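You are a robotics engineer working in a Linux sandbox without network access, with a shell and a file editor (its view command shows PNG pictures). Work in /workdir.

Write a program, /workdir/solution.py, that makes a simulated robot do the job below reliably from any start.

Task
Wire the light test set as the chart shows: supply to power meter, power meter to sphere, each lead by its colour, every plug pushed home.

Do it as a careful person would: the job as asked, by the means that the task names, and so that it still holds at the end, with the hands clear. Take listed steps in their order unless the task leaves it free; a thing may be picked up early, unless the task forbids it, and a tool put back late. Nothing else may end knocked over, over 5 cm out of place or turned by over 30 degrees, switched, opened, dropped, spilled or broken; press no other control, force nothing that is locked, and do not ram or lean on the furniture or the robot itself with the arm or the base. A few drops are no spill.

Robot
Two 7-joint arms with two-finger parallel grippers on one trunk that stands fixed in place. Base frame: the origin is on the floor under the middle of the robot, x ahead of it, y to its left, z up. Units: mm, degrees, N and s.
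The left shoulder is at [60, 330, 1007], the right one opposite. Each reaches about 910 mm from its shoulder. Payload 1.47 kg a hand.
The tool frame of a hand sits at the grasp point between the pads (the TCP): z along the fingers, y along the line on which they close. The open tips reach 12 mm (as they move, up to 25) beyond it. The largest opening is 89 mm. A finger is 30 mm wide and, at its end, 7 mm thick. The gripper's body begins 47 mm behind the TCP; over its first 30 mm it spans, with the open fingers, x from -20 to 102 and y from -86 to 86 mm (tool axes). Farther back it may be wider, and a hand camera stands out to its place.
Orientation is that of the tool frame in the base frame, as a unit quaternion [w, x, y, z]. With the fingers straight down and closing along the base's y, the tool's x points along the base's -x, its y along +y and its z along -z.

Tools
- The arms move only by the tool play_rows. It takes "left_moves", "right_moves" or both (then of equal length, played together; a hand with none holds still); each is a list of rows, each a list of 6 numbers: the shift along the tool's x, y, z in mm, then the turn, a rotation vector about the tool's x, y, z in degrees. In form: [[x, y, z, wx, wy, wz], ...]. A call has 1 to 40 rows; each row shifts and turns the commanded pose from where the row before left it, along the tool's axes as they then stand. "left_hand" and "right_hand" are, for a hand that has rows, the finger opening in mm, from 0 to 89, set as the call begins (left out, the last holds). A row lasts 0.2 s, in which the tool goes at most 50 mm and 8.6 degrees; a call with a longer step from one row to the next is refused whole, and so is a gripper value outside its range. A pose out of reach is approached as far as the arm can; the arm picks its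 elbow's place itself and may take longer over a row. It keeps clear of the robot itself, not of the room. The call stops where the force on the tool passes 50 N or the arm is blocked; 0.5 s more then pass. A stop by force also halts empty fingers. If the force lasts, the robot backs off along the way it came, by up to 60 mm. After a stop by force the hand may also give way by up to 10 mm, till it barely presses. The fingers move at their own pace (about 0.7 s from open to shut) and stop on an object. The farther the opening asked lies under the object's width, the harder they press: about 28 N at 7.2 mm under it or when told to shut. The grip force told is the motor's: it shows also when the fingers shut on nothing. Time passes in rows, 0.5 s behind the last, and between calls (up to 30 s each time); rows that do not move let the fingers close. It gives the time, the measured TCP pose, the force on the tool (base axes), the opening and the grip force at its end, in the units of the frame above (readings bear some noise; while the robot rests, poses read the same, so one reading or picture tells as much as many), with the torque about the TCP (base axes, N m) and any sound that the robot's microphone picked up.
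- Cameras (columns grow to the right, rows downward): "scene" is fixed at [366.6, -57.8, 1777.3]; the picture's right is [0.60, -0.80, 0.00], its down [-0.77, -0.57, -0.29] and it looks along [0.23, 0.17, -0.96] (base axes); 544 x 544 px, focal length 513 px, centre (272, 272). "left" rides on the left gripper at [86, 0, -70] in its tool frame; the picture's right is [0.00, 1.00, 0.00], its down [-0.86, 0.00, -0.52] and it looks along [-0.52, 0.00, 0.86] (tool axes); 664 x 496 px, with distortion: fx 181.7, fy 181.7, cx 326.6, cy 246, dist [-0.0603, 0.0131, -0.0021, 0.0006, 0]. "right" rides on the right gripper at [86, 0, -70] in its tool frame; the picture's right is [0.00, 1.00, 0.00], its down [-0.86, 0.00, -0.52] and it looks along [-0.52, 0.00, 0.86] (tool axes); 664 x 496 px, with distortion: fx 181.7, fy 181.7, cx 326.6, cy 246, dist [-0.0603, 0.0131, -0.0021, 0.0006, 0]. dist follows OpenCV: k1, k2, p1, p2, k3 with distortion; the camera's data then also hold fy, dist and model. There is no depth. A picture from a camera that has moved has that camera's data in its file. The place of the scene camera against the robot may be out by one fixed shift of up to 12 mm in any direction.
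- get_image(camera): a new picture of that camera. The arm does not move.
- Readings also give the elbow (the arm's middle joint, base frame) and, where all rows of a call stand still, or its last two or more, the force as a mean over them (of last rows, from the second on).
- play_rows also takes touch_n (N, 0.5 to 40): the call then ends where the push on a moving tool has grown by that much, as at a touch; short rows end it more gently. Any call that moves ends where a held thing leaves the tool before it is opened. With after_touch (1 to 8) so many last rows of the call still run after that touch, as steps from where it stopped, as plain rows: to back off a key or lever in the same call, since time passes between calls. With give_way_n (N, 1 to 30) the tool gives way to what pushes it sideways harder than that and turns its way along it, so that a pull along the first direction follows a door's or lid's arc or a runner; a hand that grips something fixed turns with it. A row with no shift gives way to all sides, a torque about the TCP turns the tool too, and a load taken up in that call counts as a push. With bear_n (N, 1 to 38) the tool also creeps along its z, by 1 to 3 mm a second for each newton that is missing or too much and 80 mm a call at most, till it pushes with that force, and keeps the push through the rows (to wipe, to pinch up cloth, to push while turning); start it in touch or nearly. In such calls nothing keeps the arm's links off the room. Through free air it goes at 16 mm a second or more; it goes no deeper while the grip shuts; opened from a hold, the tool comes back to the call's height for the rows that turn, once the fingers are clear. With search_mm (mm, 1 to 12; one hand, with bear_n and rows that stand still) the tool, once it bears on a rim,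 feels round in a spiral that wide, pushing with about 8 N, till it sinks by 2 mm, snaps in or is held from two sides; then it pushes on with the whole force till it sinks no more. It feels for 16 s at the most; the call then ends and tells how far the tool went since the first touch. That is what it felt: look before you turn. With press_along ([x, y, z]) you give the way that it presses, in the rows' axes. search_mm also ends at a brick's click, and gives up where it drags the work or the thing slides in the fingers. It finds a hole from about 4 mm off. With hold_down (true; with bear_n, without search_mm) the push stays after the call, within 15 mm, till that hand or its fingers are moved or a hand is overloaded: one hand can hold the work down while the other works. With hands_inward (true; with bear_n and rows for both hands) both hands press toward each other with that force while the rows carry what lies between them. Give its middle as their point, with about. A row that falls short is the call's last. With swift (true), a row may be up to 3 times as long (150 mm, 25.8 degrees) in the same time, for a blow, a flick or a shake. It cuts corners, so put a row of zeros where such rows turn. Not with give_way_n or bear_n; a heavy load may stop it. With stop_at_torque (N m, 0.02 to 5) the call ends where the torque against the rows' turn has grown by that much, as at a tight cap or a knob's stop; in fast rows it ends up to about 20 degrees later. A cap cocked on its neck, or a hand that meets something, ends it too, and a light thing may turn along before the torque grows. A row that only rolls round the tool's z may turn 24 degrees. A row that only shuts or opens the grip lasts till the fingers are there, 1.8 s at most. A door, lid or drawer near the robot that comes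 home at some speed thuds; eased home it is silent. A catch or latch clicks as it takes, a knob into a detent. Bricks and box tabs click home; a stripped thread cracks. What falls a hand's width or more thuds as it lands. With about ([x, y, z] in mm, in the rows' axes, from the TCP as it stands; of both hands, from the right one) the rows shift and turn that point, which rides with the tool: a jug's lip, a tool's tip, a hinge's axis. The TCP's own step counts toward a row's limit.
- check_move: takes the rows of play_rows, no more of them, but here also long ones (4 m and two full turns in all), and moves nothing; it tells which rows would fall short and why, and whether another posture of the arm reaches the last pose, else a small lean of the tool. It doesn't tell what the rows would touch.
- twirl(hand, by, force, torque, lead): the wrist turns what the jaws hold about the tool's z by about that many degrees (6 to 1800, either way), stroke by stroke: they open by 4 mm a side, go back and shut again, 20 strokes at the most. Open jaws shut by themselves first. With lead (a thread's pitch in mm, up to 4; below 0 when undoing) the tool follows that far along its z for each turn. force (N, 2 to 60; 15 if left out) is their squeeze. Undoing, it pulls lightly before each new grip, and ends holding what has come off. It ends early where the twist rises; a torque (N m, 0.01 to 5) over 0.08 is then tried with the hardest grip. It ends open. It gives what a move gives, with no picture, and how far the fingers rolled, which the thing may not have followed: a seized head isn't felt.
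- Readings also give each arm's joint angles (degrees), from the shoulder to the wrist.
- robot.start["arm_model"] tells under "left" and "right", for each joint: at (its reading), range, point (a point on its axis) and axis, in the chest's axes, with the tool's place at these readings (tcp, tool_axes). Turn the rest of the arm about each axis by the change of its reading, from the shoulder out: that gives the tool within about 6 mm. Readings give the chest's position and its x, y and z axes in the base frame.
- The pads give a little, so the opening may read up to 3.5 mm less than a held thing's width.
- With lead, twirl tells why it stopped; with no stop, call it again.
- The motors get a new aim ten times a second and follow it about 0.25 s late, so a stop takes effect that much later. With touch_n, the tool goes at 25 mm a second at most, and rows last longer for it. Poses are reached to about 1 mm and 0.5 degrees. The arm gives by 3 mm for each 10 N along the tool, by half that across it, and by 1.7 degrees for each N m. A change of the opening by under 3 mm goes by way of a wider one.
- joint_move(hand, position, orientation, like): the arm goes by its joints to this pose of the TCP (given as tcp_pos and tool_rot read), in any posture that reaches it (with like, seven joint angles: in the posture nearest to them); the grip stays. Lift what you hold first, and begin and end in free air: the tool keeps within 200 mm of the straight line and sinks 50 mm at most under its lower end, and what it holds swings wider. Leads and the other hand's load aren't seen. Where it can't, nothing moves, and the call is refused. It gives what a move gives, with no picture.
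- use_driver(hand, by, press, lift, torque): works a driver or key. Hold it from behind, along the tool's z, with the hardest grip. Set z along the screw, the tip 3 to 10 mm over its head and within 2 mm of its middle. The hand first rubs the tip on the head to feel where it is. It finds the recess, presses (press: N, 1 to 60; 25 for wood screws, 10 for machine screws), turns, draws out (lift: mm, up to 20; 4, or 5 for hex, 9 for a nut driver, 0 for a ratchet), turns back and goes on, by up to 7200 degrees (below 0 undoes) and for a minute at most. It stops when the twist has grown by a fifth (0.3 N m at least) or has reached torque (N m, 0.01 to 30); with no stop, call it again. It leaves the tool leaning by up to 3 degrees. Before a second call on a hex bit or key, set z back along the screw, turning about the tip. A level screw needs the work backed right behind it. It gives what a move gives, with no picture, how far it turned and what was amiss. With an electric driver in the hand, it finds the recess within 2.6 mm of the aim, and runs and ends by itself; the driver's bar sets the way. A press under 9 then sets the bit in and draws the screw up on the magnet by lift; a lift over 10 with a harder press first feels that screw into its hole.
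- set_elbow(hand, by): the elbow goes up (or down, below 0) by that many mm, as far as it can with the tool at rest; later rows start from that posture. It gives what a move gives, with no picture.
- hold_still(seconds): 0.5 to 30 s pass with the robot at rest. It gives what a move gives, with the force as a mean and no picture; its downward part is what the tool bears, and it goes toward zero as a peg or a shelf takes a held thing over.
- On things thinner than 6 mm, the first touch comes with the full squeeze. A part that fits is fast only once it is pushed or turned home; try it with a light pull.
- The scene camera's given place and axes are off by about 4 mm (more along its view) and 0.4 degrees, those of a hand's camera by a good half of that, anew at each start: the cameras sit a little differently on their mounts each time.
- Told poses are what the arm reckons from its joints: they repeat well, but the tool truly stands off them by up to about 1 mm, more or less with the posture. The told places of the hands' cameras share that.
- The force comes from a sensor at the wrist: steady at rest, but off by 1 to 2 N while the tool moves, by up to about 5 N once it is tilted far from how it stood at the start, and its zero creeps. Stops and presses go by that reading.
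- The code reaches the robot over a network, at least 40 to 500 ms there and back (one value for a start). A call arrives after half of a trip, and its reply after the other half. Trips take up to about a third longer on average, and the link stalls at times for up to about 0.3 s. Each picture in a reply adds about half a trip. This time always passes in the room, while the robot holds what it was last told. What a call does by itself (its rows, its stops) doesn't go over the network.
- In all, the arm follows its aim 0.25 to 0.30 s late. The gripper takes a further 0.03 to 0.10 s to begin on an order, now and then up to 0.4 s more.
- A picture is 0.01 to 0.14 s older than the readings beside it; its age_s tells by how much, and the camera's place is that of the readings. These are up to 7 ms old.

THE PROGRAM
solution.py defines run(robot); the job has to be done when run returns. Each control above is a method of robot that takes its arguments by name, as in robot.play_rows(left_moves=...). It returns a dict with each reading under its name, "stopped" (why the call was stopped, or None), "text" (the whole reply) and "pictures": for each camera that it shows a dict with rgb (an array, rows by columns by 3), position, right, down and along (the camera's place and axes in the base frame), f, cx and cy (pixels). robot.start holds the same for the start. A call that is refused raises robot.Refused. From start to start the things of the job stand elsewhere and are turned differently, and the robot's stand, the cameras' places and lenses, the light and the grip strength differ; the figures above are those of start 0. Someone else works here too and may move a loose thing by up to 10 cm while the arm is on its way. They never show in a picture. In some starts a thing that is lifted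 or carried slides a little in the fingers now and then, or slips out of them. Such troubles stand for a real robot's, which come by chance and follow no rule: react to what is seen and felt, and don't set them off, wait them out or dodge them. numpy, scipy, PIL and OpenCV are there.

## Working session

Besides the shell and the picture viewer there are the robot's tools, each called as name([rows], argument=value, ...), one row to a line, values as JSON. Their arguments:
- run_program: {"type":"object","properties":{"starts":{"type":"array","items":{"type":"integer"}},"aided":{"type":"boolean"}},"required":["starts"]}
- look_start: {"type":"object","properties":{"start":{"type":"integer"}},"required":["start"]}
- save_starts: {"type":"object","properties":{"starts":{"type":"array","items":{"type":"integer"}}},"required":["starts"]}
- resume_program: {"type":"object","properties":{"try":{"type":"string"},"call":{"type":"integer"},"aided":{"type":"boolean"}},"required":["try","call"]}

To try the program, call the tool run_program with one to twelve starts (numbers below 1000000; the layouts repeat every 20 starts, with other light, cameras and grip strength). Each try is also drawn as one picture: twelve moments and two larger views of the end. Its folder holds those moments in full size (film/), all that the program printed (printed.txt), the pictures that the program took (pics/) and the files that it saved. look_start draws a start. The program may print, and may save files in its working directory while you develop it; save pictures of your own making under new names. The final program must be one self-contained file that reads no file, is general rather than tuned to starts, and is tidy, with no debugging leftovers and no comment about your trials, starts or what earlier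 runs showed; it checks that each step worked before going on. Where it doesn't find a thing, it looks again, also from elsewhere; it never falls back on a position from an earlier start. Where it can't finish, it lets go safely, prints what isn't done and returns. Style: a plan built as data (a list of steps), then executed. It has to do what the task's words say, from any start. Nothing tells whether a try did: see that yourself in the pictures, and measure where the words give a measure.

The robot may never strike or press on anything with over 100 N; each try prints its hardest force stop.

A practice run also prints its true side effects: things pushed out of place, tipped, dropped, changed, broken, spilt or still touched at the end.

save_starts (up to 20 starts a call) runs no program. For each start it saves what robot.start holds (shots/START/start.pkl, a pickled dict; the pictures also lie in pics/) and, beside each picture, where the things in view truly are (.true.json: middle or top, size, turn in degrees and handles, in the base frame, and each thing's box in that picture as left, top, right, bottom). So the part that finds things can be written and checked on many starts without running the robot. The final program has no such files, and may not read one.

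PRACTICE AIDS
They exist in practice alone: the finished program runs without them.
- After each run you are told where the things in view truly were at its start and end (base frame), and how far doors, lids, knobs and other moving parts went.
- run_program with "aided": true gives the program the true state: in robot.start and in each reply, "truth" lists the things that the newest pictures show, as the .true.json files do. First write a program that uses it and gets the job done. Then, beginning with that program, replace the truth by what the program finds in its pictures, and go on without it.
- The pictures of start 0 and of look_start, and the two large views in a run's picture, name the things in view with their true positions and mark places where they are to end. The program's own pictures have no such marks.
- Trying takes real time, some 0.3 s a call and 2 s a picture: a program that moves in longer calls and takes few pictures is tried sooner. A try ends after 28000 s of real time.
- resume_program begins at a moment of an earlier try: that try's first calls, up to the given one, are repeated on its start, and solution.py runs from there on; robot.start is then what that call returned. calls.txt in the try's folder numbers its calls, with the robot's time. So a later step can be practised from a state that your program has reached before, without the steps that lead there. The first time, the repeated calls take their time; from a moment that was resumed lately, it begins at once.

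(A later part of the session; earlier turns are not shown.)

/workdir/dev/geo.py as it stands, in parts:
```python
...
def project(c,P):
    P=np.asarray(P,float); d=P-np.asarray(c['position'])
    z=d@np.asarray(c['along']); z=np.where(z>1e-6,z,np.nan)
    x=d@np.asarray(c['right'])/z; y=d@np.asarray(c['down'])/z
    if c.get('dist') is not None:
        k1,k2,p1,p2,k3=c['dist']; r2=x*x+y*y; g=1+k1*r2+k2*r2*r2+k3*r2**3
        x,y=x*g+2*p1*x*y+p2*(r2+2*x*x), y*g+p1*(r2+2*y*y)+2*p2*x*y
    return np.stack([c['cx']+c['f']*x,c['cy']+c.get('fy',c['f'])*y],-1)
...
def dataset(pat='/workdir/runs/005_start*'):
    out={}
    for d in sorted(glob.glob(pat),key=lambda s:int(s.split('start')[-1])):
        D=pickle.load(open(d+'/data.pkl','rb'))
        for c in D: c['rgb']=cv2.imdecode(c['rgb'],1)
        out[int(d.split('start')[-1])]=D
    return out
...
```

View /workdir/dev/m1.png

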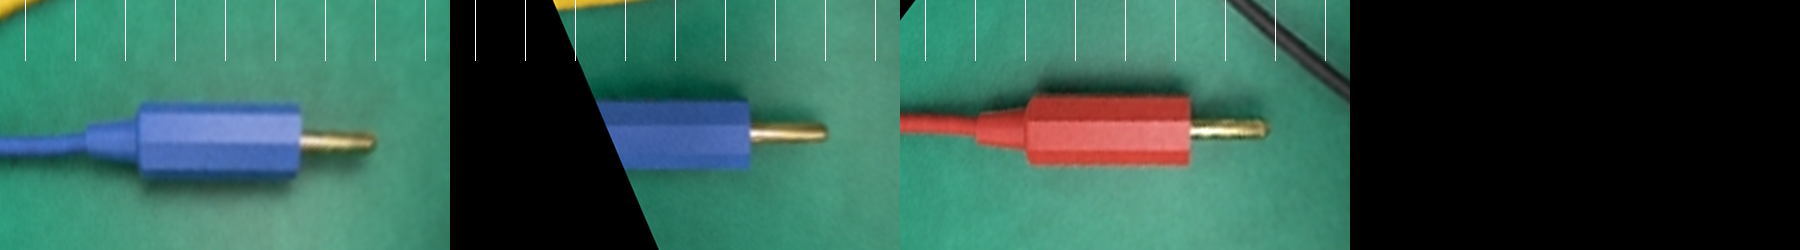

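```bash
cd /workdir/dev; cat > p1_head.py <<'E'
"""Wire the light test set as its chart shows.

The hand cameras find the row of sockets and the loose plugs. Each plug is
taken from above, lined up with its socket in the hand's picture, felt into the
hole and pushed until it snaps home. Units: mm, degrees, N; base frame.
"""
from dataclasses import dataclass
from functools import cached_property, lru_cache
from itertools import product

import cv2
import numpy as np
from scipy import ndimage, optimize
from scipy.spatial.transform import Rotation

# ---------------------------------------------------------------- the test set

# The chart, in the task's two stages: (colour, left socket, right socket).
CHART = (
    (("red", "supply L", "meter IN L"), ("black", "supply N", "meter IN N")),
    (("yellow", "meter OUT L", "sphere L"), ("blue", "meter OUT N", "sphere N")),
)
# The sockets from left to right, with their distance from the first one.
SOCKET_ROW = {
    "supply L": 0, "supply N": 60, "meter IN L": 165, "meter IN N": 220,
    "meter OUT L": 300, "meter OUT N": 355, "sphere N": 460, "sphere L": 520,
}
SOCKET_HEIGHT = 38.5    # over the bench
RING_RADIUS = 10.0
HOLE_RADIUS = 2.5

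# A plug, measured along its axis from the middle of its body towards the pin.
PLUG_RADIUS = 7.0
BODY_END = 16.0
PIN_END = 32.0
SLEEVE_END = -26.0
SLEEVE_RADIUS = 3.9
CABLE_RADIUS = 2.0

# The leads' colours, as log(red / green) and log(blue / green).
CHROMA = {"red": (0.9, -0.13), "black": (0.0, -0.04), "yellow": (0.1, -0.9), "blue": (-0.38, 0.45)}

UP = np.array([0.0, 0.0, 1.0])


class Setback(Exception):
    """A step did not work out; the text says what was seen or felt."""


def unit(v):
    return v / np.linalg.norm(v, axis=-1, keepdims=True)


def heading(yaw):
    return np.array([np.cos(np.radians(yaw)), np.sin(np.radians(yaw)), 0.0])


def wrap(angle):
    return (angle + 180.0) % 360.0 - 180.0


E
cat > p2_vision.py <<'E'
# ---------------------------------------------------------------------- vision

FINGER_ROW = 8    # the fingers begin at least this many rows under a picture's centre


@lru_cache(maxsize=None)
def lens_rays(shape, fx, fy, cx, cy, dist):
    """The direction of each pixel in the camera's axes."""
    rows, cols = np.indices(shape, dtype=float)
    seen_x, seen_y = (cols - cx) / fx, (rows - cy) / fy
    x, y = seen_x, seen_y
    for _ in range(25):
        bent_x, bent_y = distort(x, y, dist)
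        x, y = x + 0.6 * (seen_x - bent_x), y + 0.6 * (seen_y - bent_y)
    return unit(np.dstack([x, y, np.ones(shape)]))


def distort(x, y, dist):
    k1, k2, p1, p2, k3 = dist
    r2 = x * x + y * y
    gain = 1 + r2 * (k1 + r2 * (k2 + r2 * k3))
    return (x * gain + 2 * p1 * x * y + p2 * (r2 + 2 * x * x),
            y * gain + p1 * (r2 + 2 * y * y) + 2 * p2 * x * y)


class View:
    """A hand camera's picture together with the place it was taken from."""

    def __init__(self, picture):
        self.rgb = np.asarray(picture["rgb"], np.float32)
        self.origin = np.asarray(picture["position"], float)
        self.axes = np.array([picture["right"], picture["down"], picture["along"]], float)
        self.lens = (picture["f"], picture.get("fy", picture["f"]), picture["cx"], picture["cy"])
        self.dist = tuple(float(k) for k in picture.get("dist", [0] * 5))
        self.grey = self.rgb.mean(axis=2)

    @cached_property
    def rays(self):
        return lens_rays(self.grey.shape, *self.lens, self.dist) @ self.axes

    @cached_property
    def unhidden(self):
        """The part of the picture that the gripper never covers."""
        return np.indices(self.grey.shape)[0] < self.lens[3] + FINGER_ROW

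    def project(self, points):
        local = (points - self.origin) @ self.axes.T
        depth = np.maximum(local[..., 2], 1e-3)
        x, y = distort(np.clip(local[..., 0] / depth, -4, 4), np.clip(local[..., 1] / depth, -4, 4), self.dist)
        fx, fy, cx, cy = self.lens
        return np.stack([cx + fx * x, cy + fy * y], axis=-1)

    def sample(self, image, points):
        """The image's values where these points (rows by columns by 3) show; 0 outside it."""
        pixels = self.project(points).astype(np.float32)
        return cv2.remap(image.astype(np.float32), pixels[..., 0], pixels[..., 1], cv2.INTER_LINEAR)

    def on_plane(self, points, anchor, normal):
        """Where the lines of sight through the points meet a plane."""
        sight = points - self.origin
        return self.origin + sight * (((anchor - self.origin) @ normal) / (sight @ normal))[..., None]

    @cached_property
    def chroma(self):
        rgb = cv2.GaussianBlur(self.rgb, (0, 0), 0.6) + 10.0
        return np.log(rgb[..., ::2] / rgb[..., 1:2])

    @cached_property
    def mat(self):
        """Pixels that show the bench's green mat."""
        red, blue = self.chroma[..., 0], self.chroma[..., 1]
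        return (red < -0.2) & (blue < -0.1) & (blue > -0.55) & self.unhidden

    @cached_property
    def shares(self):
        """For each lead's colour, how much of each pixel it fills, judged against the mat nearby."""
        weight = ndimage.binary_erosion(self.mat, iterations=2).astype(np.float32)
        spread = [cv2.GaussianBlur(np.dstack([self.chroma * weight[..., None], weight]), (0, 0), sigma)
                  for sigma in (6, 30)]
        total = spread[0] + 0.02 * spread[1] + 1e-6 * np.array([-1.0, -0.27, 1.0])
        ground = total[..., :2] / total[..., 2:]
        change = self.chroma - ground
        share, miss = [], []
        for chroma in CHROMA.values():
            way = np.array(chroma) - ground
            along = (change * way).sum(axis=2) / (way * way).sum(axis=2)
            share.append(np.clip(along, 0, 1))
            miss.append(np.linalg.norm(change - np.clip(along, 0, 1.6)[..., None] * way, axis=2))
        winner = np.argmin(miss, axis=0)
        shares = {colour: share[k] * (winner == k) * self.unhidden for k, colour in enumerate(CHROMA)}
        # A bright colour's blurred rim passes through grey.
        bright = np.maximum(shares["red"], shares["yellow"]) > 0.6
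        shares["black"] = shares["black"] * ~ndimage.binary_dilation(bright, iterations=2)
        return shares


def sheet(centre, right, down, half_width, half_height, step):
    """A grid of points on a plane, laid out like a picture."""
    cols, rows = (np.arange(-round(half / step), round(half / step) + 1) * step for half in (half_width, half_height))
    return centre + cols[None, :, None] * right + rows[:, None, None] * down


def ring_pattern(reach, step):
    """A socket as it looks from the front: dark hole, grey ring, light panel."""
    half = round(reach / step)
    radius = np.hypot(*np.mgrid[-half:half + 1, -half:half + 1]) * step
    edge = lambda at: np.clip((radius - at) / max(step, 1.5) + 0.5, 0, 1)
    return (0.6 * edge(HOLE_RADIUS) + 0.4 * edge(RING_RADIUS)).astype(np.float32)


def match(image, pattern):
    """The likeness of the image to the pattern round each pixel, from -1 to 1."""
    rows, cols = (size // 2 for size in pattern.shape)
    likeness = cv2.matchTemplate(image, pattern, cv2.TM_CCOEFF_NORMED)
    return np.pad(likeness, ((rows, rows), (cols, cols)), constant_values=-1)


def best_place(points, likeness):
    index = np.unravel_index(np.argmax(likeness), likeness.shape)
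    return points[index], float(likeness[index])


@dataclass
class Panel:
    """The instruments' common front: the first socket's place and the way the plugs go in."""
    first: np.ndarray
    yaw: float

    @property
    def inward(self):
        return heading(self.yaw)

    @property
    def right(self):
        return heading(self.yaw - 90)

    def socket(self, name):
        return self.first + SOCKET_ROW[name] * self.right

    def gap(self, points):
        """How far the points lie in front of the panel."""
        return (self.first - points) @ self.inward


def spot_sockets(view):
    """Points on the lines of sight to the sockets, by name, and a first guess of the panel."""
    step, right = 2.0, heading(-90)
    pattern = ring_pattern(14, step)
    shifts = [round(offset / step) for offset in SOCKET_ROW.values()]
    best, first = 0.0, None
    for distance in 120 * 1.015 ** np.arange(105):
        points = sheet(view.origin + [distance, 0, -200], right, -UP, 760, 130, step)
        likeness = ndimage.maximum_filter(match(view.sample(view.grey, points), pattern), 5).clip(0) ** 2
        width = likeness.shape[1] - shifts[-1]
        place, score = best_place(points, sum(likeness[:, shift:shift + width] for shift in shifts))
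        if score > best:
            best, first = score, place
    sights = {}
    if first is not None:
        for name, offset in SOCKET_ROW.items():
            points = sheet(first + offset * right, right, -UP, 24, 24, 0.5)
            place, likeness = best_place(points, match(view.sample(view.grey, points), ring_pattern(13, 0.5)))
            if likeness > 0.6:
                sights[name] = place
    return sights, first


def find_panel(views):
    """Fit the row of sockets to what the views show of it; None where they do not agree."""
    sights, guess = [], None
    for view in views:
        found, first = spot_sockets(view)
        if len(found) >= 5:
            sights += [(name, view.origin, unit(place - view.origin)) for name, place in found.items()]
            guess = first
    if len({name for name, _, _ in sights}) < len(SOCKET_ROW):
        return None

    def misses(x):
        panel = Panel(x[:3], x[3])
        return np.concatenate([np.cross(panel.socket(name) - origin, ray) for name, origin, ray in sights])

    fit = optimize.least_squares(misses, [*guess, 0.0], loss="soft_l1", f_scale=2.0)
    return Panel(fit.x[:3], fit.x[3]) if np.sqrt(np.mean(fit.fun ** 2)) < 3.0 else None


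def rod_cover(origin, rays, centre, axis, radius, start, end):
    """How much of each line of sight a round rod covers, with a pixel's worth of blur."""
    offset = origin - centre
    blur = np.linalg.norm(offset) / 400
    along = rays @ axis
    across = rays - along[..., None] * axis
    across2 = np.maximum((across * across).sum(axis=-1), 1e-6)
    aside = offset - (offset @ axis) * axis
    nearest = -(across @ aside) / across2
    miss = np.linalg.norm(aside + nearest[..., None] * across, axis=-1)
    chord = np.abs(along) * np.sqrt(np.maximum(radius ** 2 - miss ** 2, 0) / across2)
    at = offset @ axis + nearest * along
    inside = np.minimum(radius - miss, np.minimum(at + chord - start, end - at + chord) * np.sqrt(across2))
    return 0.5 + 0.5 * np.tanh(0.5 * inside / blur)


@dataclass
class Plug:
    """A plug's colour, the middle of its body, the way its pin points, and how well it matched."""
    colour: str
    centre: np.ndarray
    yaw: float
    misfit: float = 0.0

    @property
    def axis(self):
        return heading(self.yaw)

    def cover(self, origin, rays, margin=0.0):
        """The coloured parts' outline: body and sleeve."""
        place = (origin, rays, self.centre, self.axis)
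        return np.maximum(rod_cover(*place, PLUG_RADIUS + 0.2 + margin, -BODY_END - margin, BODY_END + margin),
                          rod_cover(*place, SLEEVE_RADIUS + margin, SLEEVE_END - margin, 0))

    def pin_cover(self, origin, rays, margin=0.0):
        return rod_cover(origin, rays, self.centre, self.axis, CABLE_RADIUS + margin, BODY_END, PIN_END + margin)

    def tail_cover(self, origin, rays, margin=0.0):
        """The cable's first stretch."""
        return rod_cover(origin, rays, self.centre, self.axis, CABLE_RADIUS + margin, SLEEVE_END - 20, SLEEVE_END)


def fit_plug(view, guess):
    """Move a level plug's outline onto the pixels of its colour."""
    sight = guess.centre - view.origin
    near = view.unhidden & (view.rays @ unit(sight) > np.cos(np.arctan(38 / np.linalg.norm(sight))))
    rays, share = view.rays[near], view.shares[guess.colour][near]
    hidden = sum(shares[near] for colour, shares in view.shares.items() if colour not in (guess.colour, "black"))
    target = np.clip((share - 0.2) / 0.5, 0, 1)
    placed = lambda x: Plug(guess.colour, np.array([x[0], x[1], guess.centre[2]]), wrap(x[2]))
    x = [*guess.centre[:2], guess.yaw]
    for _ in range(2):
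        plug = placed(x)
        loose_ends = np.maximum(plug.pin_cover(view.origin, rays, 1.5), plug.tail_cover(view.origin, rays, 1.5))
        body = plug.cover(view.origin, rays)
        used = (plug.cover(view.origin, rays, 5.0) > 0.5) & ((loose_ends < 0.5) | (body > 0.5)) & (hidden < 0.5)
        if used.sum() < 30:
            return Plug(guess.colour, guess.centre, guess.yaw, np.inf)
        fit = optimize.least_squares(lambda p: placed(p).cover(view.origin, rays[used]) - target[used], x,
                                     x_scale=[1, 1, 4], diff_step=1e-4, max_nfev=15)
        x = fit.x
    plug = placed(x)
    plug.misfit = float(np.sum(fit.fun ** 2) / max(plug.cover(view.origin, rays[used]).sum(), 1.0))
    return plug


def cable_behind(view, plug):
    """How plainly a cable of the plug's colour runs on from its rear end, from 0 to 1."""
    rear = plug.centre + SLEEVE_END * plug.axis
    fan = np.array([heading(plug.yaw + 180 + turn) for turn in range(-50, 51, 4)])
    points = rear + np.arange(8.0, 24.0, 2.0)[:, None, None] * fan
    anything = view.shares[plug.colour]
    return float(view.sample(anything, points).max(axis=1).mean())


def find_plugs(view, colour, panel, bench, seated=()):
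    """The loose plugs of one colour that the view shows, best match first."""
    level = bench + PLUG_RADIUS
    foot = np.array([*view.origin[:2], level])
    points = sheet(foot, heading(-90), heading(180), 330, 330, 1.0)
    share = view.shares[colour].copy()
    for plug in seated:
        share[plug.cover(view.origin, view.rays, 3.0) > 0.5] = 0
    on_mat = np.zeros(points.shape[:2], np.uint8)
    mat = np.argwhere(ndimage.binary_opening(view.sample(view.mat, points) > 0.5, iterations=4))
    if len(mat) > 2:
        cv2.fillConvexPoly(on_mat, cv2.convexHull(mat[:, ::-1].astype(np.int32)), 1)
    in_front = panel.gap(view.on_plane(points, bench * UP, UP)) > 0
    solid = ((view.sample(share, points) > 0.45) & (on_mat > 0) & in_front).astype(np.uint8)
    thick = cv2.morphologyEx(solid, cv2.MORPH_OPEN, cv2.getStructuringElement(cv2.MORPH_ELLIPSE, (9, 9)))
    labels, count = ndimage.label(thick)
    plugs = []
    for label in range(1, count + 1):
        blob = points[labels == label]
        if not 130 < len(blob) < 2500:
            continue
        long_way = np.linalg.eigh(np.cov(blob[:, :2].T))[1][:, 1]
        yaw = np.degrees(np.arctan2(long_way[1], long_way[0]))
        both_ways = [fit_plug(view, Plug(colour, blob.mean(axis=0), yaw + turn)) for turn in (0, 180)]
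        plug = min(both_ways, key=lambda p: p.misfit - 0.1 * cable_behind(view, p))
        if plug.misfit < 0.3 and all(np.linalg.norm(plug.centre - other.centre) > 12 for other in plugs):
            plugs.append(plug)
    return sorted(plugs, key=lambda p: p.misfit)


E
cat > t_vision.py <<'E'
from geo import dataset, save, grid
import time, sys
exec(open('p1_head.py').read()+open('p2_vision.py').read())
np.set_printoptions(precision=1,suppress=True,linewidth=200)
D=dataset(); E={}
for s in D:
    t=time.time()
    V=[View(c) for c in D[s] if c['tag']=='survey']
    P=find_panel(V)
    print(s,P,[ (len(spot_sockets(v)[0])) for v in V],[find_panel([v]) for v in V],round(time.time()-t,1))
    for k,c in enumerate(D[s]):
        v=View(c)
        for col in CHROMA:
            F=find_plugs(v,col,P,740)
            T=[t for t in c['truth'] if t['name']==col+' plug']
            for p in F:
                e=[(np.array(t['centre'])-3*heading(t['yaw']+90),t['yaw']+90) for t in T]
                m=[x for x in e if np.linalg.norm(x[0]-p.centre)<15]
                if not m: print('  false',k,c['tag'],p,np.linalg.norm((p.centre-v.origin)[:2])); continue
                d=p.centre-m[0][0]; r=np.linalg.norm((p.centre-v.origin)[:2])/(v.origin[2]-747)
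                E.setdefault((c['tag'],r<1.1),[]).append([d@p.axis,d@heading(p.yaw+90),wrap(p.yaw-m[0][1]),p.misfit*100])
                if abs(wrap(p.yaw-m[0][1]))>8: print('  yaw',k,c['tag'],p,m[0][1],round(r,2))
            for t in T:
                q=np.array(t['centre']); r=np.linalg.norm((q-v.origin)[:2])/(v.origin[2]-747); uv=v.project(q)
                if r<1.1 and 25<uv[1]<240 and not any(np.linalg.norm(q-p.centre)<15 for p in F): print('  miss',k,c['tag'],col,q,uv)
for k,v in E.items():
    v=np.array(v); v=v[np.abs(v[:,2])<90]; print(k,len(v),'mean',v.mean(0),'std',v.std(0),'max',np.abs(v).max(0))
E
time python3 t_vision.py
```

```text
0 Panel(first=array([714. , 258.7, 777.5]), yaw=np.float64(0.1492997864148025)) [8, 8] [Panel(first=array([711.7, 260.6, 780.3]), yaw=np.float64(0.23512551757484115)), Panel(first=array([712.4, 257.5, 776.5]), yaw=np.float64(0.2141853926218265))] 4.1
  miss 0 survey black [600. 137. 747.] [318.7 201.9]
  miss 1 top black [600. 137. 747.] [329.  203.4]
  false 4 survey Plug(colour='yellow', centre=array([602.2, -10.7, 747. ]), yaw=np.float64(-4.802144889581314), misfit=0.22620466311788381) 278.9400988626358
  miss 5 top black [632.  42. 747.] [475.3 226.3]
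8 Panel(first=array([612.5, 308.6, 778.7]), yaw=np.float64(0.19784524069975035)) [8, 8] [Panel(first=array([610.6, 309.4, 781.1]), yaw=np.float64(0.4026300460824857)), Panel(first=array([612.4, 308.2, 777.5]), yaw=np.float64(0.11070969444775207))] 3.4
  yaw 6 hover Plug(colour='black', centre=array([504.4,  91.3, 747. ]), yaw=np.float64(-7.1133494698099184), misfit=0.11747740457899936) -21.0 1.62
9 Panel(first=array([566.9, 308.2, 777.1]), yaw=np.float64(-0.38001074890516173)) [8, 8] [Panel(first=array([560.4, 312. , 779.5]), yaw=np.float64(-0.19913102764962048)), Panel(first=array([567.3, 306.2, 778.6]), yaw=np.float64(-0.10956061290230999))] 3.8
  miss 0 survey black [498. 150. 747.] [326.9 145.8]
  miss 1 top black [498. 150. 747.] [275.7 216.4]
10 Panel(first=array([619.1, 158.2, 776.6]), yaw=np.float64(0.26040446453542937)) [8, 8] [Panel(first=array([617. , 162.6, 780.1]), yaw=np.float64(0.36198052658065394)), Panel(first=array([614.5, 155.7, 777.2]), yaw=np.float64(0.3080076699489426))] 3.4
  miss 4 survey black [493.   2. 747.] [445.5 143.7]
  miss 5 top black [493.   2. 747.] [521.5 179.3]
  yaw 7 hover Plug(colour='black', centre=array([494.6,  10.2, 747. ]), yaw=np.float64(35.99971614918749), misfit=0.29121107531660634) 2.0 2.25
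13 Panel(first=array([666.7, 209.1, 775.3]), yaw=np.float64(-0.1496683960245004)) [8, 8] [Panel(first=array([663.5, 211.1, 778.8]), yaw=np.float64(0.04098343686957384)), Panel(first=array([666.3, 208.9, 772.8]), yaw=np.float64(0.10471051105653717))] 3.5
  false 4 survey Plug(colour='red', centre=array([543.2, 129.4, 747. ]), yaw=np.float64(-5.386301259449283), misfit=0.22528660382531085) 334.927009425891
  false 4 survey Plug(colour='yellow', centre=array([542.4,   2.1, 747. ]), yaw=np.float64(-6.041639609180493), misfit=0.21418711351965064) 238.13577125483258
  yaw 6 hover Plug(colour='red', centre=array([587.9, 226.5, 747. ]), yaw=np.float64(-113.08589389377607), misfit=0.20290363230266506) -12.0 2.58
14 Panel(first=array([664.8, 158.7, 780.8]), yaw=np.float64(0.06366500702406795)) [8, 8] [Panel(first=array([662.6, 158.7, 782. ]), yaw=np.float64(0.3884488750386494)), Panel(first=array([667. , 159.6, 779.6]), yaw=np.float64(-0.24234588461647164))] 3.4
  yaw 2 hover Plug(colour='black', centre=array([529. , -93.9, 747. ]), yaw=np.float64(-168.6857258848521), misfit=0.1657021214052847) 2.0 1.14
  miss 4 survey black [535.  14. 747.] [436.4 172.9]
  miss 4 survey black [538. -86. 747.] [369.1 173.3]
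16 Panel(first=array([717.3, 310.5, 778.4]), yaw=np.float64(-0.12634726566095433)) [8, 8] [Panel(first=array([717.3, 311.2, 778.1]), yaw=np.float64(-0.22196644345412858)), Panel(first=array([715.9, 308.8, 780.1]), yaw=np.float64(-0.3009226943569925))] 3.3
  yaw 6 hover Plug(colour='black', centre=array([662.1, 190.5, 747. ]), yaw=np.float64(-46.7190963252354), misfit=0.2647890566172257) -23.0 2.12
17 Panel(first=array([666.9, 208.4, 776.9]), yaw=np.float64(-0.17907806960505143)) [8, 8] [Panel(first=array([662.8, 209.9, 777.6]), yaw=np.float64(0.0384546200502926)), Panel(first=array([667.8, 208.2, 777. ]), yaw=np.float64(-0.0034309274858255233))] 3.5
  miss 0 survey black [595.  97. 747.] [296.  199.4]
  miss 5 top black [546.  10. 747.] [495.5 196.4]
  yaw 6 hover Plug(colour='black', centre=array([604.8,  97.4, 747. ]), yaw=np.float64(-8.039196642418005), misfit=0.26856026760512486) -29.0 2.56
18 Panel(first=array([667.4, 156.1, 778.6]), yaw=np.float64(0.01054507338028436)) [8, 8] [Panel(first=array([663.2, 157.7, 783.1]), yaw=np.float64(0.49816396777736816)), Panel(first=array([667.1, 156.1, 775. ]), yaw=np.float64(0.06264529360528974))] 3.4
  yaw 7 hover Plug(colour='yellow', centre=array([611.1, -63.6, 747. ]), yaw=np.float64(-129.8030278874179), misfit=0.14418282585908407) -29.0 2.61
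19 Panel(first=array([614.9, 308.2, 778.8]), yaw=np.float64(-0.004427989801467096)) [8, 8] [Panel(first=array([615.4, 308.5, 779.7]), yaw=np.float64(-0.09715736410076242)), Panel(first=array([614.4, 308.2, 777.9]), yaw=np.float64(0.14455299805977415))] 3.4
  yaw 6 hover Plug(colour='black', centre=array([515.2,  69.6, 747. ]), yaw=np.float64(-5.851760493287657), misfit=0.14593776579181605) -16.0 1.58
('survey', np.True_) 58 mean [-0.6 -1.1 -0.1  6.7] std [2.7 2.  1.  6.5] max [ 6.9  5.1  4.4 28.6]
('survey', np.False_) 52 mean [-0.1 -1.5 -0.1 10.2] std [3.6 3.  2.3 7. ] max [ 9.9  9.1  7.  29.5]
('top', np.True_) 99 mean [-0.5 -1.   0.1  7.1] std [2.1 2.2 0.9 7. ] max [ 5.8  7.2  4.3 28.8]
('top', np.False_) 23 mean [-2.1 -2.   0.3 10.6] std [3.8 3.9 2.3 8.3] max [12.4 10.1  5.5 29.8]
('hover', np.False_) 69 mean [ 0.6 -0.6  0.1  9.1] std [4.1 3.9 6.3 8.3] max [12.5 14.3 34.  29.6]
('hover', np.True_) 88 mean [ 0.3 -0.9  0.2  5.4] std [3.4 2.  1.  6.1] max [12.8  6.1  6.2 29.4]
real	1m31.309s
user	1m31.446s
sys	0m2.662s
```

```bash
cd /workdir; ls; ls dev runs | head -80; cat dev/p1_head.py; cat dev/p2_vision.py
```

```text
dev
pics
runs
shots
solution.py
start0
dev:
explib.py
geo.py
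kin.py
m1.png
m2.png
m3.png
m4.png
mont.py
p1_head.py
p2_vision.py
t_vision.py
z1.png
z2.png

runs:
002_start4
003_start4
004_start4
005_start0
005_start10
005_start13
005_start14
005_start16
005_start17
005_start18
005_start19
005_start8
005_start9
"""Wire the light test set as its chart shows.

The hand cameras find the row of sockets and the loose plugs. Each plug is
taken from above, lined up with its socket in the hand's picture, felt into the
hole and pushed until it snaps home. Units: mm, degrees, N; base frame.
"""
from dataclasses import dataclass
from functools import cached_property, lru_cache
from itertools import product

import cv2
import numpy as np
from scipy import ndimage, optimize
from scipy.spatial.transform import Rotation

# ---------------------------------------------------------------- the test set

# The chart, in the task's two stages: (colour, left socket, right socket).
CHART = (
    (("red", "supply L", "meter IN L"), ("black", "supply N", "meter IN N")),
    (("yellow", "meter OUT L", "sphere L"), ("blue", "meter OUT N", "sphere N")),
)
# The sockets from left to right, with their distance from the first one.
SOCKET_ROW = {
    "supply L": 0, "supply N": 60, "meter IN L": 165, "meter IN N": 220,
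    "meter OUT L": 300, "meter OUT N": 355, "sphere N": 460, "sphere L": 520,
}
SOCKET_HEIGHT = 38.5    # over the bench
RING_RADIUS = 10.0
HOLE_RADIUS = 2.5

# A plug, measured along its axis from the middle of its body towards the pin.
PLUG_RADIUS = 7.0
BODY_END = 16.0
PIN_END = 32.0
SLEEVE_END = -26.0
SLEEVE_RADIUS = 3.9
CABLE_RADIUS = 2.0

# The leads' colours, as log(red / green) and log(blue / green).
CHROMA = {"red": (0.9, -0.13), "black": (0.0, -0.04), "yellow": (0.1, -0.9), "blue": (-0.38, 0.45)}

UP = np.array([0.0, 0.0, 1.0])


class Setback(Exception):
    """A step did not work out; the text says what was seen or felt."""


def unit(v):
    return v / np.linalg.norm(v, axis=-1, keepdims=True)


def heading(yaw):
    return np.array([np.cos(np.radians(yaw)), np.sin(np.radians(yaw)), 0.0])


def wrap(angle):
    return (angle + 180.0) % 360.0 - 180.0


# ---------------------------------------------------------------------- vision

FINGER_ROW = 8    # the fingers begin at least this many rows under a picture's centre


@lru_cache(maxsize=None)
def lens_rays(shape, fx, fy, cx, cy, dist):
    """The direction of each pixel in the camera's axes."""
    rows, cols = np.indices(shape, dtype=float)
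    seen_x, seen_y = (cols - cx) / fx, (rows - cy) / fy
    x, y = seen_x, seen_y
    for _ in range(25):
        bent_x, bent_y = distort(x, y, dist)
        x, y = x + 0.6 * (seen_x - bent_x), y + 0.6 * (seen_y - bent_y)
    return unit(np.dstack([x, y, np.ones(shape)]))


def distort(x, y, dist):
    k1, k2, p1, p2, k3 = dist
    r2 = x * x + y * y
    gain = 1 + r2 * (k1 + r2 * (k2 + r2 * k3))
    return (x * gain + 2 * p1 * x * y + p2 * (r2 + 2 * x * x),
            y * gain + p1 * (r2 + 2 * y * y) + 2 * p2 * x * y)


class View:
    """A hand camera's picture together with the place it was taken from."""

    def __init__(self, picture):
        self.rgb = np.asarray(picture["rgb"], np.float32)
        self.origin = np.asarray(picture["position"], float)
        self.axes = np.array([picture["right"], picture["down"], picture["along"]], float)
        self.lens = (picture["f"], picture.get("fy", picture["f"]), picture["cx"], picture["cy"])
        self.dist = tuple(float(k) for k in picture.get("dist", [0] * 5))
        self.grey = self.rgb.mean(axis=2)

    @cached_property
    def rays(self):
        return lens_rays(self.grey.shape, *self.lens, self.dist) @ self.axes

    @cached_property
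    def unhidden(self):
        """The part of the picture that the gripper never covers."""
        return np.indices(self.grey.shape)[0] < self.lens[3] + FINGER_ROW

    def project(self, points):
        local = (points - self.origin) @ self.axes.T
        depth = np.maximum(local[..., 2], 1e-3)
        x, y = distort(np.clip(local[..., 0] / depth, -4, 4), np.clip(local[..., 1] / depth, -4, 4), self.dist)
        fx, fy, cx, cy = self.lens
        return np.stack([cx + fx * x, cy + fy * y], axis=-1)

    def sample(self, image, points):
        """The image's values where these points (rows by columns by 3) show; 0 outside it."""
        pixels = self.project(points).astype(np.float32)
        return cv2.remap(image.astype(np.float32), pixels[..., 0], pixels[..., 1], cv2.INTER_LINEAR)

    def on_plane(self, points, anchor, normal):
        """Where the lines of sight through the points meet a plane."""
        sight = points - self.origin
        return self.origin + sight * (((anchor - self.origin) @ normal) / (sight @ normal))[..., None]

    @cached_property
    def chroma(self):
        rgb = cv2.GaussianBlur(self.rgb, (0, 0), 0.6) + 10.0
        return np.log(rgb[..., ::2] / rgb[..., 1:2])

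    @cached_property
    def mat(self):
        """Pixels that show the bench's green mat."""
        red, blue = self.chroma[..., 0], self.chroma[..., 1]
        return (red < -0.2) & (blue < -0.1) & (blue > -0.55) & self.unhidden

    @cached_property
    def shares(self):
        """For each lead's colour, how much of each pixel it fills, judged against the mat nearby."""
        weight = ndimage.binary_erosion(self.mat, iterations=2).astype(np.float32)
        spread = [cv2.GaussianBlur(np.dstack([self.chroma * weight[..., None], weight]), (0, 0), sigma)
                  for sigma in (6, 30)]
        total = spread[0] + 0.02 * spread[1] + 1e-6 * np.array([-1.0, -0.27, 1.0])
        ground = total[..., :2] / total[..., 2:]
        change = self.chroma - ground
        share, miss = [], []
        for chroma in CHROMA.values():
            way = np.array(chroma) - ground
            along = (change * way).sum(axis=2) / (way * way).sum(axis=2)
            share.append(np.clip(along, 0, 1))
            miss.append(np.linalg.norm(change - np.clip(along, 0, 1.6)[..., None] * way, axis=2))
        winner = np.argmin(miss, axis=0)
        shares = {colour: share[k] * (winner == k) * self.unhidden for k, colour in enumerate(CHROMA)}
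        # A bright colour's blurred rim passes through grey.
        bright = np.maximum(shares["red"], shares["yellow"]) > 0.6
        shares["black"] = shares["black"] * ~ndimage.binary_dilation(bright, iterations=2)
        return shares


def sheet(centre, right, down, half_width, half_height, step):
    """A grid of points on a plane, laid out like a picture."""
    cols, rows = (np.arange(-round(half / step), round(half / step) + 1) * step for half in (half_width, half_height))
    return centre + cols[None, :, None] * right + rows[:, None, None] * down


def ring_pattern(reach, step):
    """A socket as it looks from the front: dark hole, grey ring, light panel."""
    half = round(reach / step)
    radius = np.hypot(*np.mgrid[-half:half + 1, -half:half + 1]) * step
    edge = lambda at: np.clip((radius - at) / max(step, 1.5) + 0.5, 0, 1)
    return (0.6 * edge(HOLE_RADIUS) + 0.4 * edge(RING_RADIUS)).astype(np.float32)


def match(image, pattern):
    """The likeness of the image to the pattern round each pixel, from -1 to 1."""
    rows, cols = (size // 2 for size in pattern.shape)
    likeness = cv2.matchTemplate(image, pattern, cv2.TM_CCOEFF_NORMED)
    return np.pad(likeness, ((rows, rows), (cols, cols)), constant_values=-1)


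def best_place(points, likeness):
    index = np.unravel_index(np.argmax(likeness), likeness.shape)
    return points[index], float(likeness[index])


@dataclass
class Panel:
    """The instruments' common front: the first socket's place and the way the plugs go in."""
    first: np.ndarray
    yaw: float

    @property
    def inward(self):
        return heading(self.yaw)

    @property
    def right(self):
        return heading(self.yaw - 90)

    def socket(self, name):
        return self.first + SOCKET_ROW[name] * self.right

    def gap(self, points):
        """How far the points lie in front of the panel."""
        return (self.first - points) @ self.inward


def spot_sockets(view):
    """Points on the lines of sight to the sockets, by name, and a first guess of the panel."""
    step, right = 2.0, heading(-90)
    pattern = ring_pattern(14, step)
    shifts = [round(offset / step) for offset in SOCKET_ROW.values()]
    best, first = 0.0, None
    for distance in 120 * 1.015 ** np.arange(105):
        points = sheet(view.origin + [distance, 0, -200], right, -UP, 760, 130, step)
        likeness = ndimage.maximum_filter(match(view.sample(view.grey, points), pattern), 5).clip(0) ** 2
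        width = likeness.shape[1] - shifts[-1]
        place, score = best_place(points, sum(likeness[:, shift:shift + width] for shift in shifts))
        if score > best:
            best, first = score, place
    sights = {}
    if first is not None:
        for name, offset in SOCKET_ROW.items():
            points = sheet(first + offset * right, right, -UP, 24, 24, 0.5)
            place, likeness = best_place(points, match(view.sample(view.grey, points), ring_pattern(13, 0.5)))
            if likeness > 0.6:
                sights[name] = place
    return sights, first


def find_panel(views):
    """Fit the row of sockets to what the views show of it; None where they do not agree."""
    sights, guess = [], None
    for view in views:
        found, first = spot_sockets(view)
        if len(found) >= 5:
            sights += [(name, view.origin, unit(place - view.origin)) for name, place in found.items()]
            guess = first
    if len({name for name, _, _ in sights}) < len(SOCKET_ROW):
        return None

    def misses(x):
        panel = Panel(x[:3], x[3])
        return np.concatenate([np.cross(panel.socket(name) - origin, ray) for name, origin, ray in sights])

    fit = optimize.least_squares(misses, [*guess, 0.0], loss="soft_l1", f_scale=2.0)
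    return Panel(fit.x[:3], fit.x[3]) if np.sqrt(np.mean(fit.fun ** 2)) < 3.0 else None


def rod_cover(origin, rays, centre, axis, radius, start, end):
    """How much of each line of sight a round rod covers, with a pixel's worth of blur."""
    offset = origin - centre
    blur = np.linalg.norm(offset) / 400
    along = rays @ axis
    across = rays - along[..., None] * axis
    across2 = np.maximum((across * across).sum(axis=-1), 1e-6)
    aside = offset - (offset @ axis) * axis
    nearest = -(across @ aside) / across2
    miss = np.linalg.norm(aside + nearest[..., None] * across, axis=-1)
    chord = np.abs(along) * np.sqrt(np.maximum(radius ** 2 - miss ** 2, 0) / across2)
    at = offset @ axis + nearest * along
    inside = np.minimum(radius - miss, np.minimum(at + chord - start, end - at + chord) * np.sqrt(across2))
    return 0.5 + 0.5 * np.tanh(0.5 * inside / blur)


@dataclass
class Plug:
    """A plug's colour, the middle of its body, the way its pin points, and how well it matched."""
    colour: str
    centre: np.ndarray
    yaw: float
    misfit: float = 0.0

    @property
    def axis(self):
        return heading(self.yaw)

    def cover(self, origin, rays, margin=0.0):
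        """The coloured parts' outline: body and sleeve."""
        place = (origin, rays, self.centre, self.axis)
        return np.maximum(rod_cover(*place, PLUG_RADIUS + 0.2 + margin, -BODY_END - margin, BODY_END + margin),
                          rod_cover(*place, SLEEVE_RADIUS + margin, SLEEVE_END - margin, 0))

    def pin_cover(self, origin, rays, margin=0.0):
        return rod_cover(origin, rays, self.centre, self.axis, CABLE_RADIUS + margin, BODY_END, PIN_END + margin)

    def tail_cover(self, origin, rays, margin=0.0):
        """The cable's first stretch."""
        return rod_cover(origin, rays, self.centre, self.axis, CABLE_RADIUS + margin, SLEEVE_END - 20, SLEEVE_END)


def fit_plug(view, guess):
    """Move a level plug's outline onto the pixels of its colour."""
    sight = guess.centre - view.origin
    near = view.unhidden & (view.rays @ unit(sight) > np.cos(np.arctan(38 / np.linalg.norm(sight))))
    rays, share = view.rays[near], view.shares[guess.colour][near]
    hidden = sum(shares[near] for colour, shares in view.shares.items() if colour not in (guess.colour, "black"))
    target = np.clip((share - 0.2) / 0.5, 0, 1)
    placed = lambda x: Plug(guess.colour, np.array([x[0], x[1], guess.centre[2]]), wrap(x[2]))
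    x = [*guess.centre[:2], guess.yaw]
    for _ in range(2):
        plug = placed(x)
        loose_ends = np.maximum(plug.pin_cover(view.origin, rays, 1.5), plug.tail_cover(view.origin, rays, 1.5))
        body = plug.cover(view.origin, rays)
        used = (plug.cover(view.origin, rays, 5.0) > 0.5) & ((loose_ends < 0.5) | (body > 0.5)) & (hidden < 0.5)
        if used.sum() < 30:
            return Plug(guess.colour, guess.centre, guess.yaw, np.inf)
        fit = optimize.least_squares(lambda p: placed(p).cover(view.origin, rays[used]) - target[used], x,
                                     x_scale=[1, 1, 4], diff_step=1e-4, max_nfev=15)
        x = fit.x
    plug = placed(x)
    plug.misfit = float(np.sum(fit.fun ** 2) / max(plug.cover(view.origin, rays[used]).sum(), 1.0))
    return plug


def cable_behind(view, plug):
    """How plainly a cable of the plug's colour runs on from its rear end, from 0 to 1."""
    rear = plug.centre + SLEEVE_END * plug.axis
    fan = np.array([heading(plug.yaw + 180 + turn) for turn in range(-50, 51, 4)])
    points = rear + np.arange(8.0, 24.0, 2.0)[:, None, None] * fan
    anything = view.shares[plug.colour]
    return float(view.sample(anything, points).max(axis=1).mean())


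def find_plugs(view, colour, panel, bench, seated=()):
    """The loose plugs of one colour that the view shows, best match first."""
    level = bench + PLUG_RADIUS
    foot = np.array([*view.origin[:2], level])
    points = sheet(foot, heading(-90), heading(180), 330, 330, 1.0)
    share = view.shares[colour].copy()
    for plug in seated:
        share[plug.cover(view.origin, view.rays, 3.0) > 0.5] = 0
    on_mat = np.zeros(points.shape[:2], np.uint8)
    mat = np.argwhere(ndimage.binary_opening(view.sample(view.mat, points) > 0.5, iterations=4))
    if len(mat) > 2:
        cv2.fillConvexPoly(on_mat, cv2.convexHull(mat[:, ::-1].astype(np.int32)), 1)
    in_front = panel.gap(view.on_plane(points, bench * UP, UP)) > 0
    solid = ((view.sample(share, points) > 0.45) & (on_mat > 0) & in_front).astype(np.uint8)
    thick = cv2.morphologyEx(solid, cv2.MORPH_OPEN, cv2.getStructuringElement(cv2.MORPH_ELLIPSE, (9, 9)))
    labels, count = ndimage.label(thick)
    plugs = []
    for label in range(1, count + 1):
        blob = points[labels == label]
        if not 130 < len(blob) < 2500:
            continue
        long_way = np.linalg.eigh(np.cov(blob[:, :2].T))[1][:, 1]
        yaw = np.degrees(np.arctan2(long_way[1], long_way[0]))
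        both_ways = [fit_plug(view, Plug(colour, blob.mean(axis=0), yaw + turn)) for turn in (0, 180)]
        plug = min(both_ways, key=lambda p: p.misfit - 0.1 * cable_behind(view, p))
        if plug.misfit < 0.3 and all(np.linalg.norm(plug.centre - other.centre) > 12 for other in plugs):
            plugs.append(plug)
    return sorted(plugs, key=lambda p: p.misfit)
```

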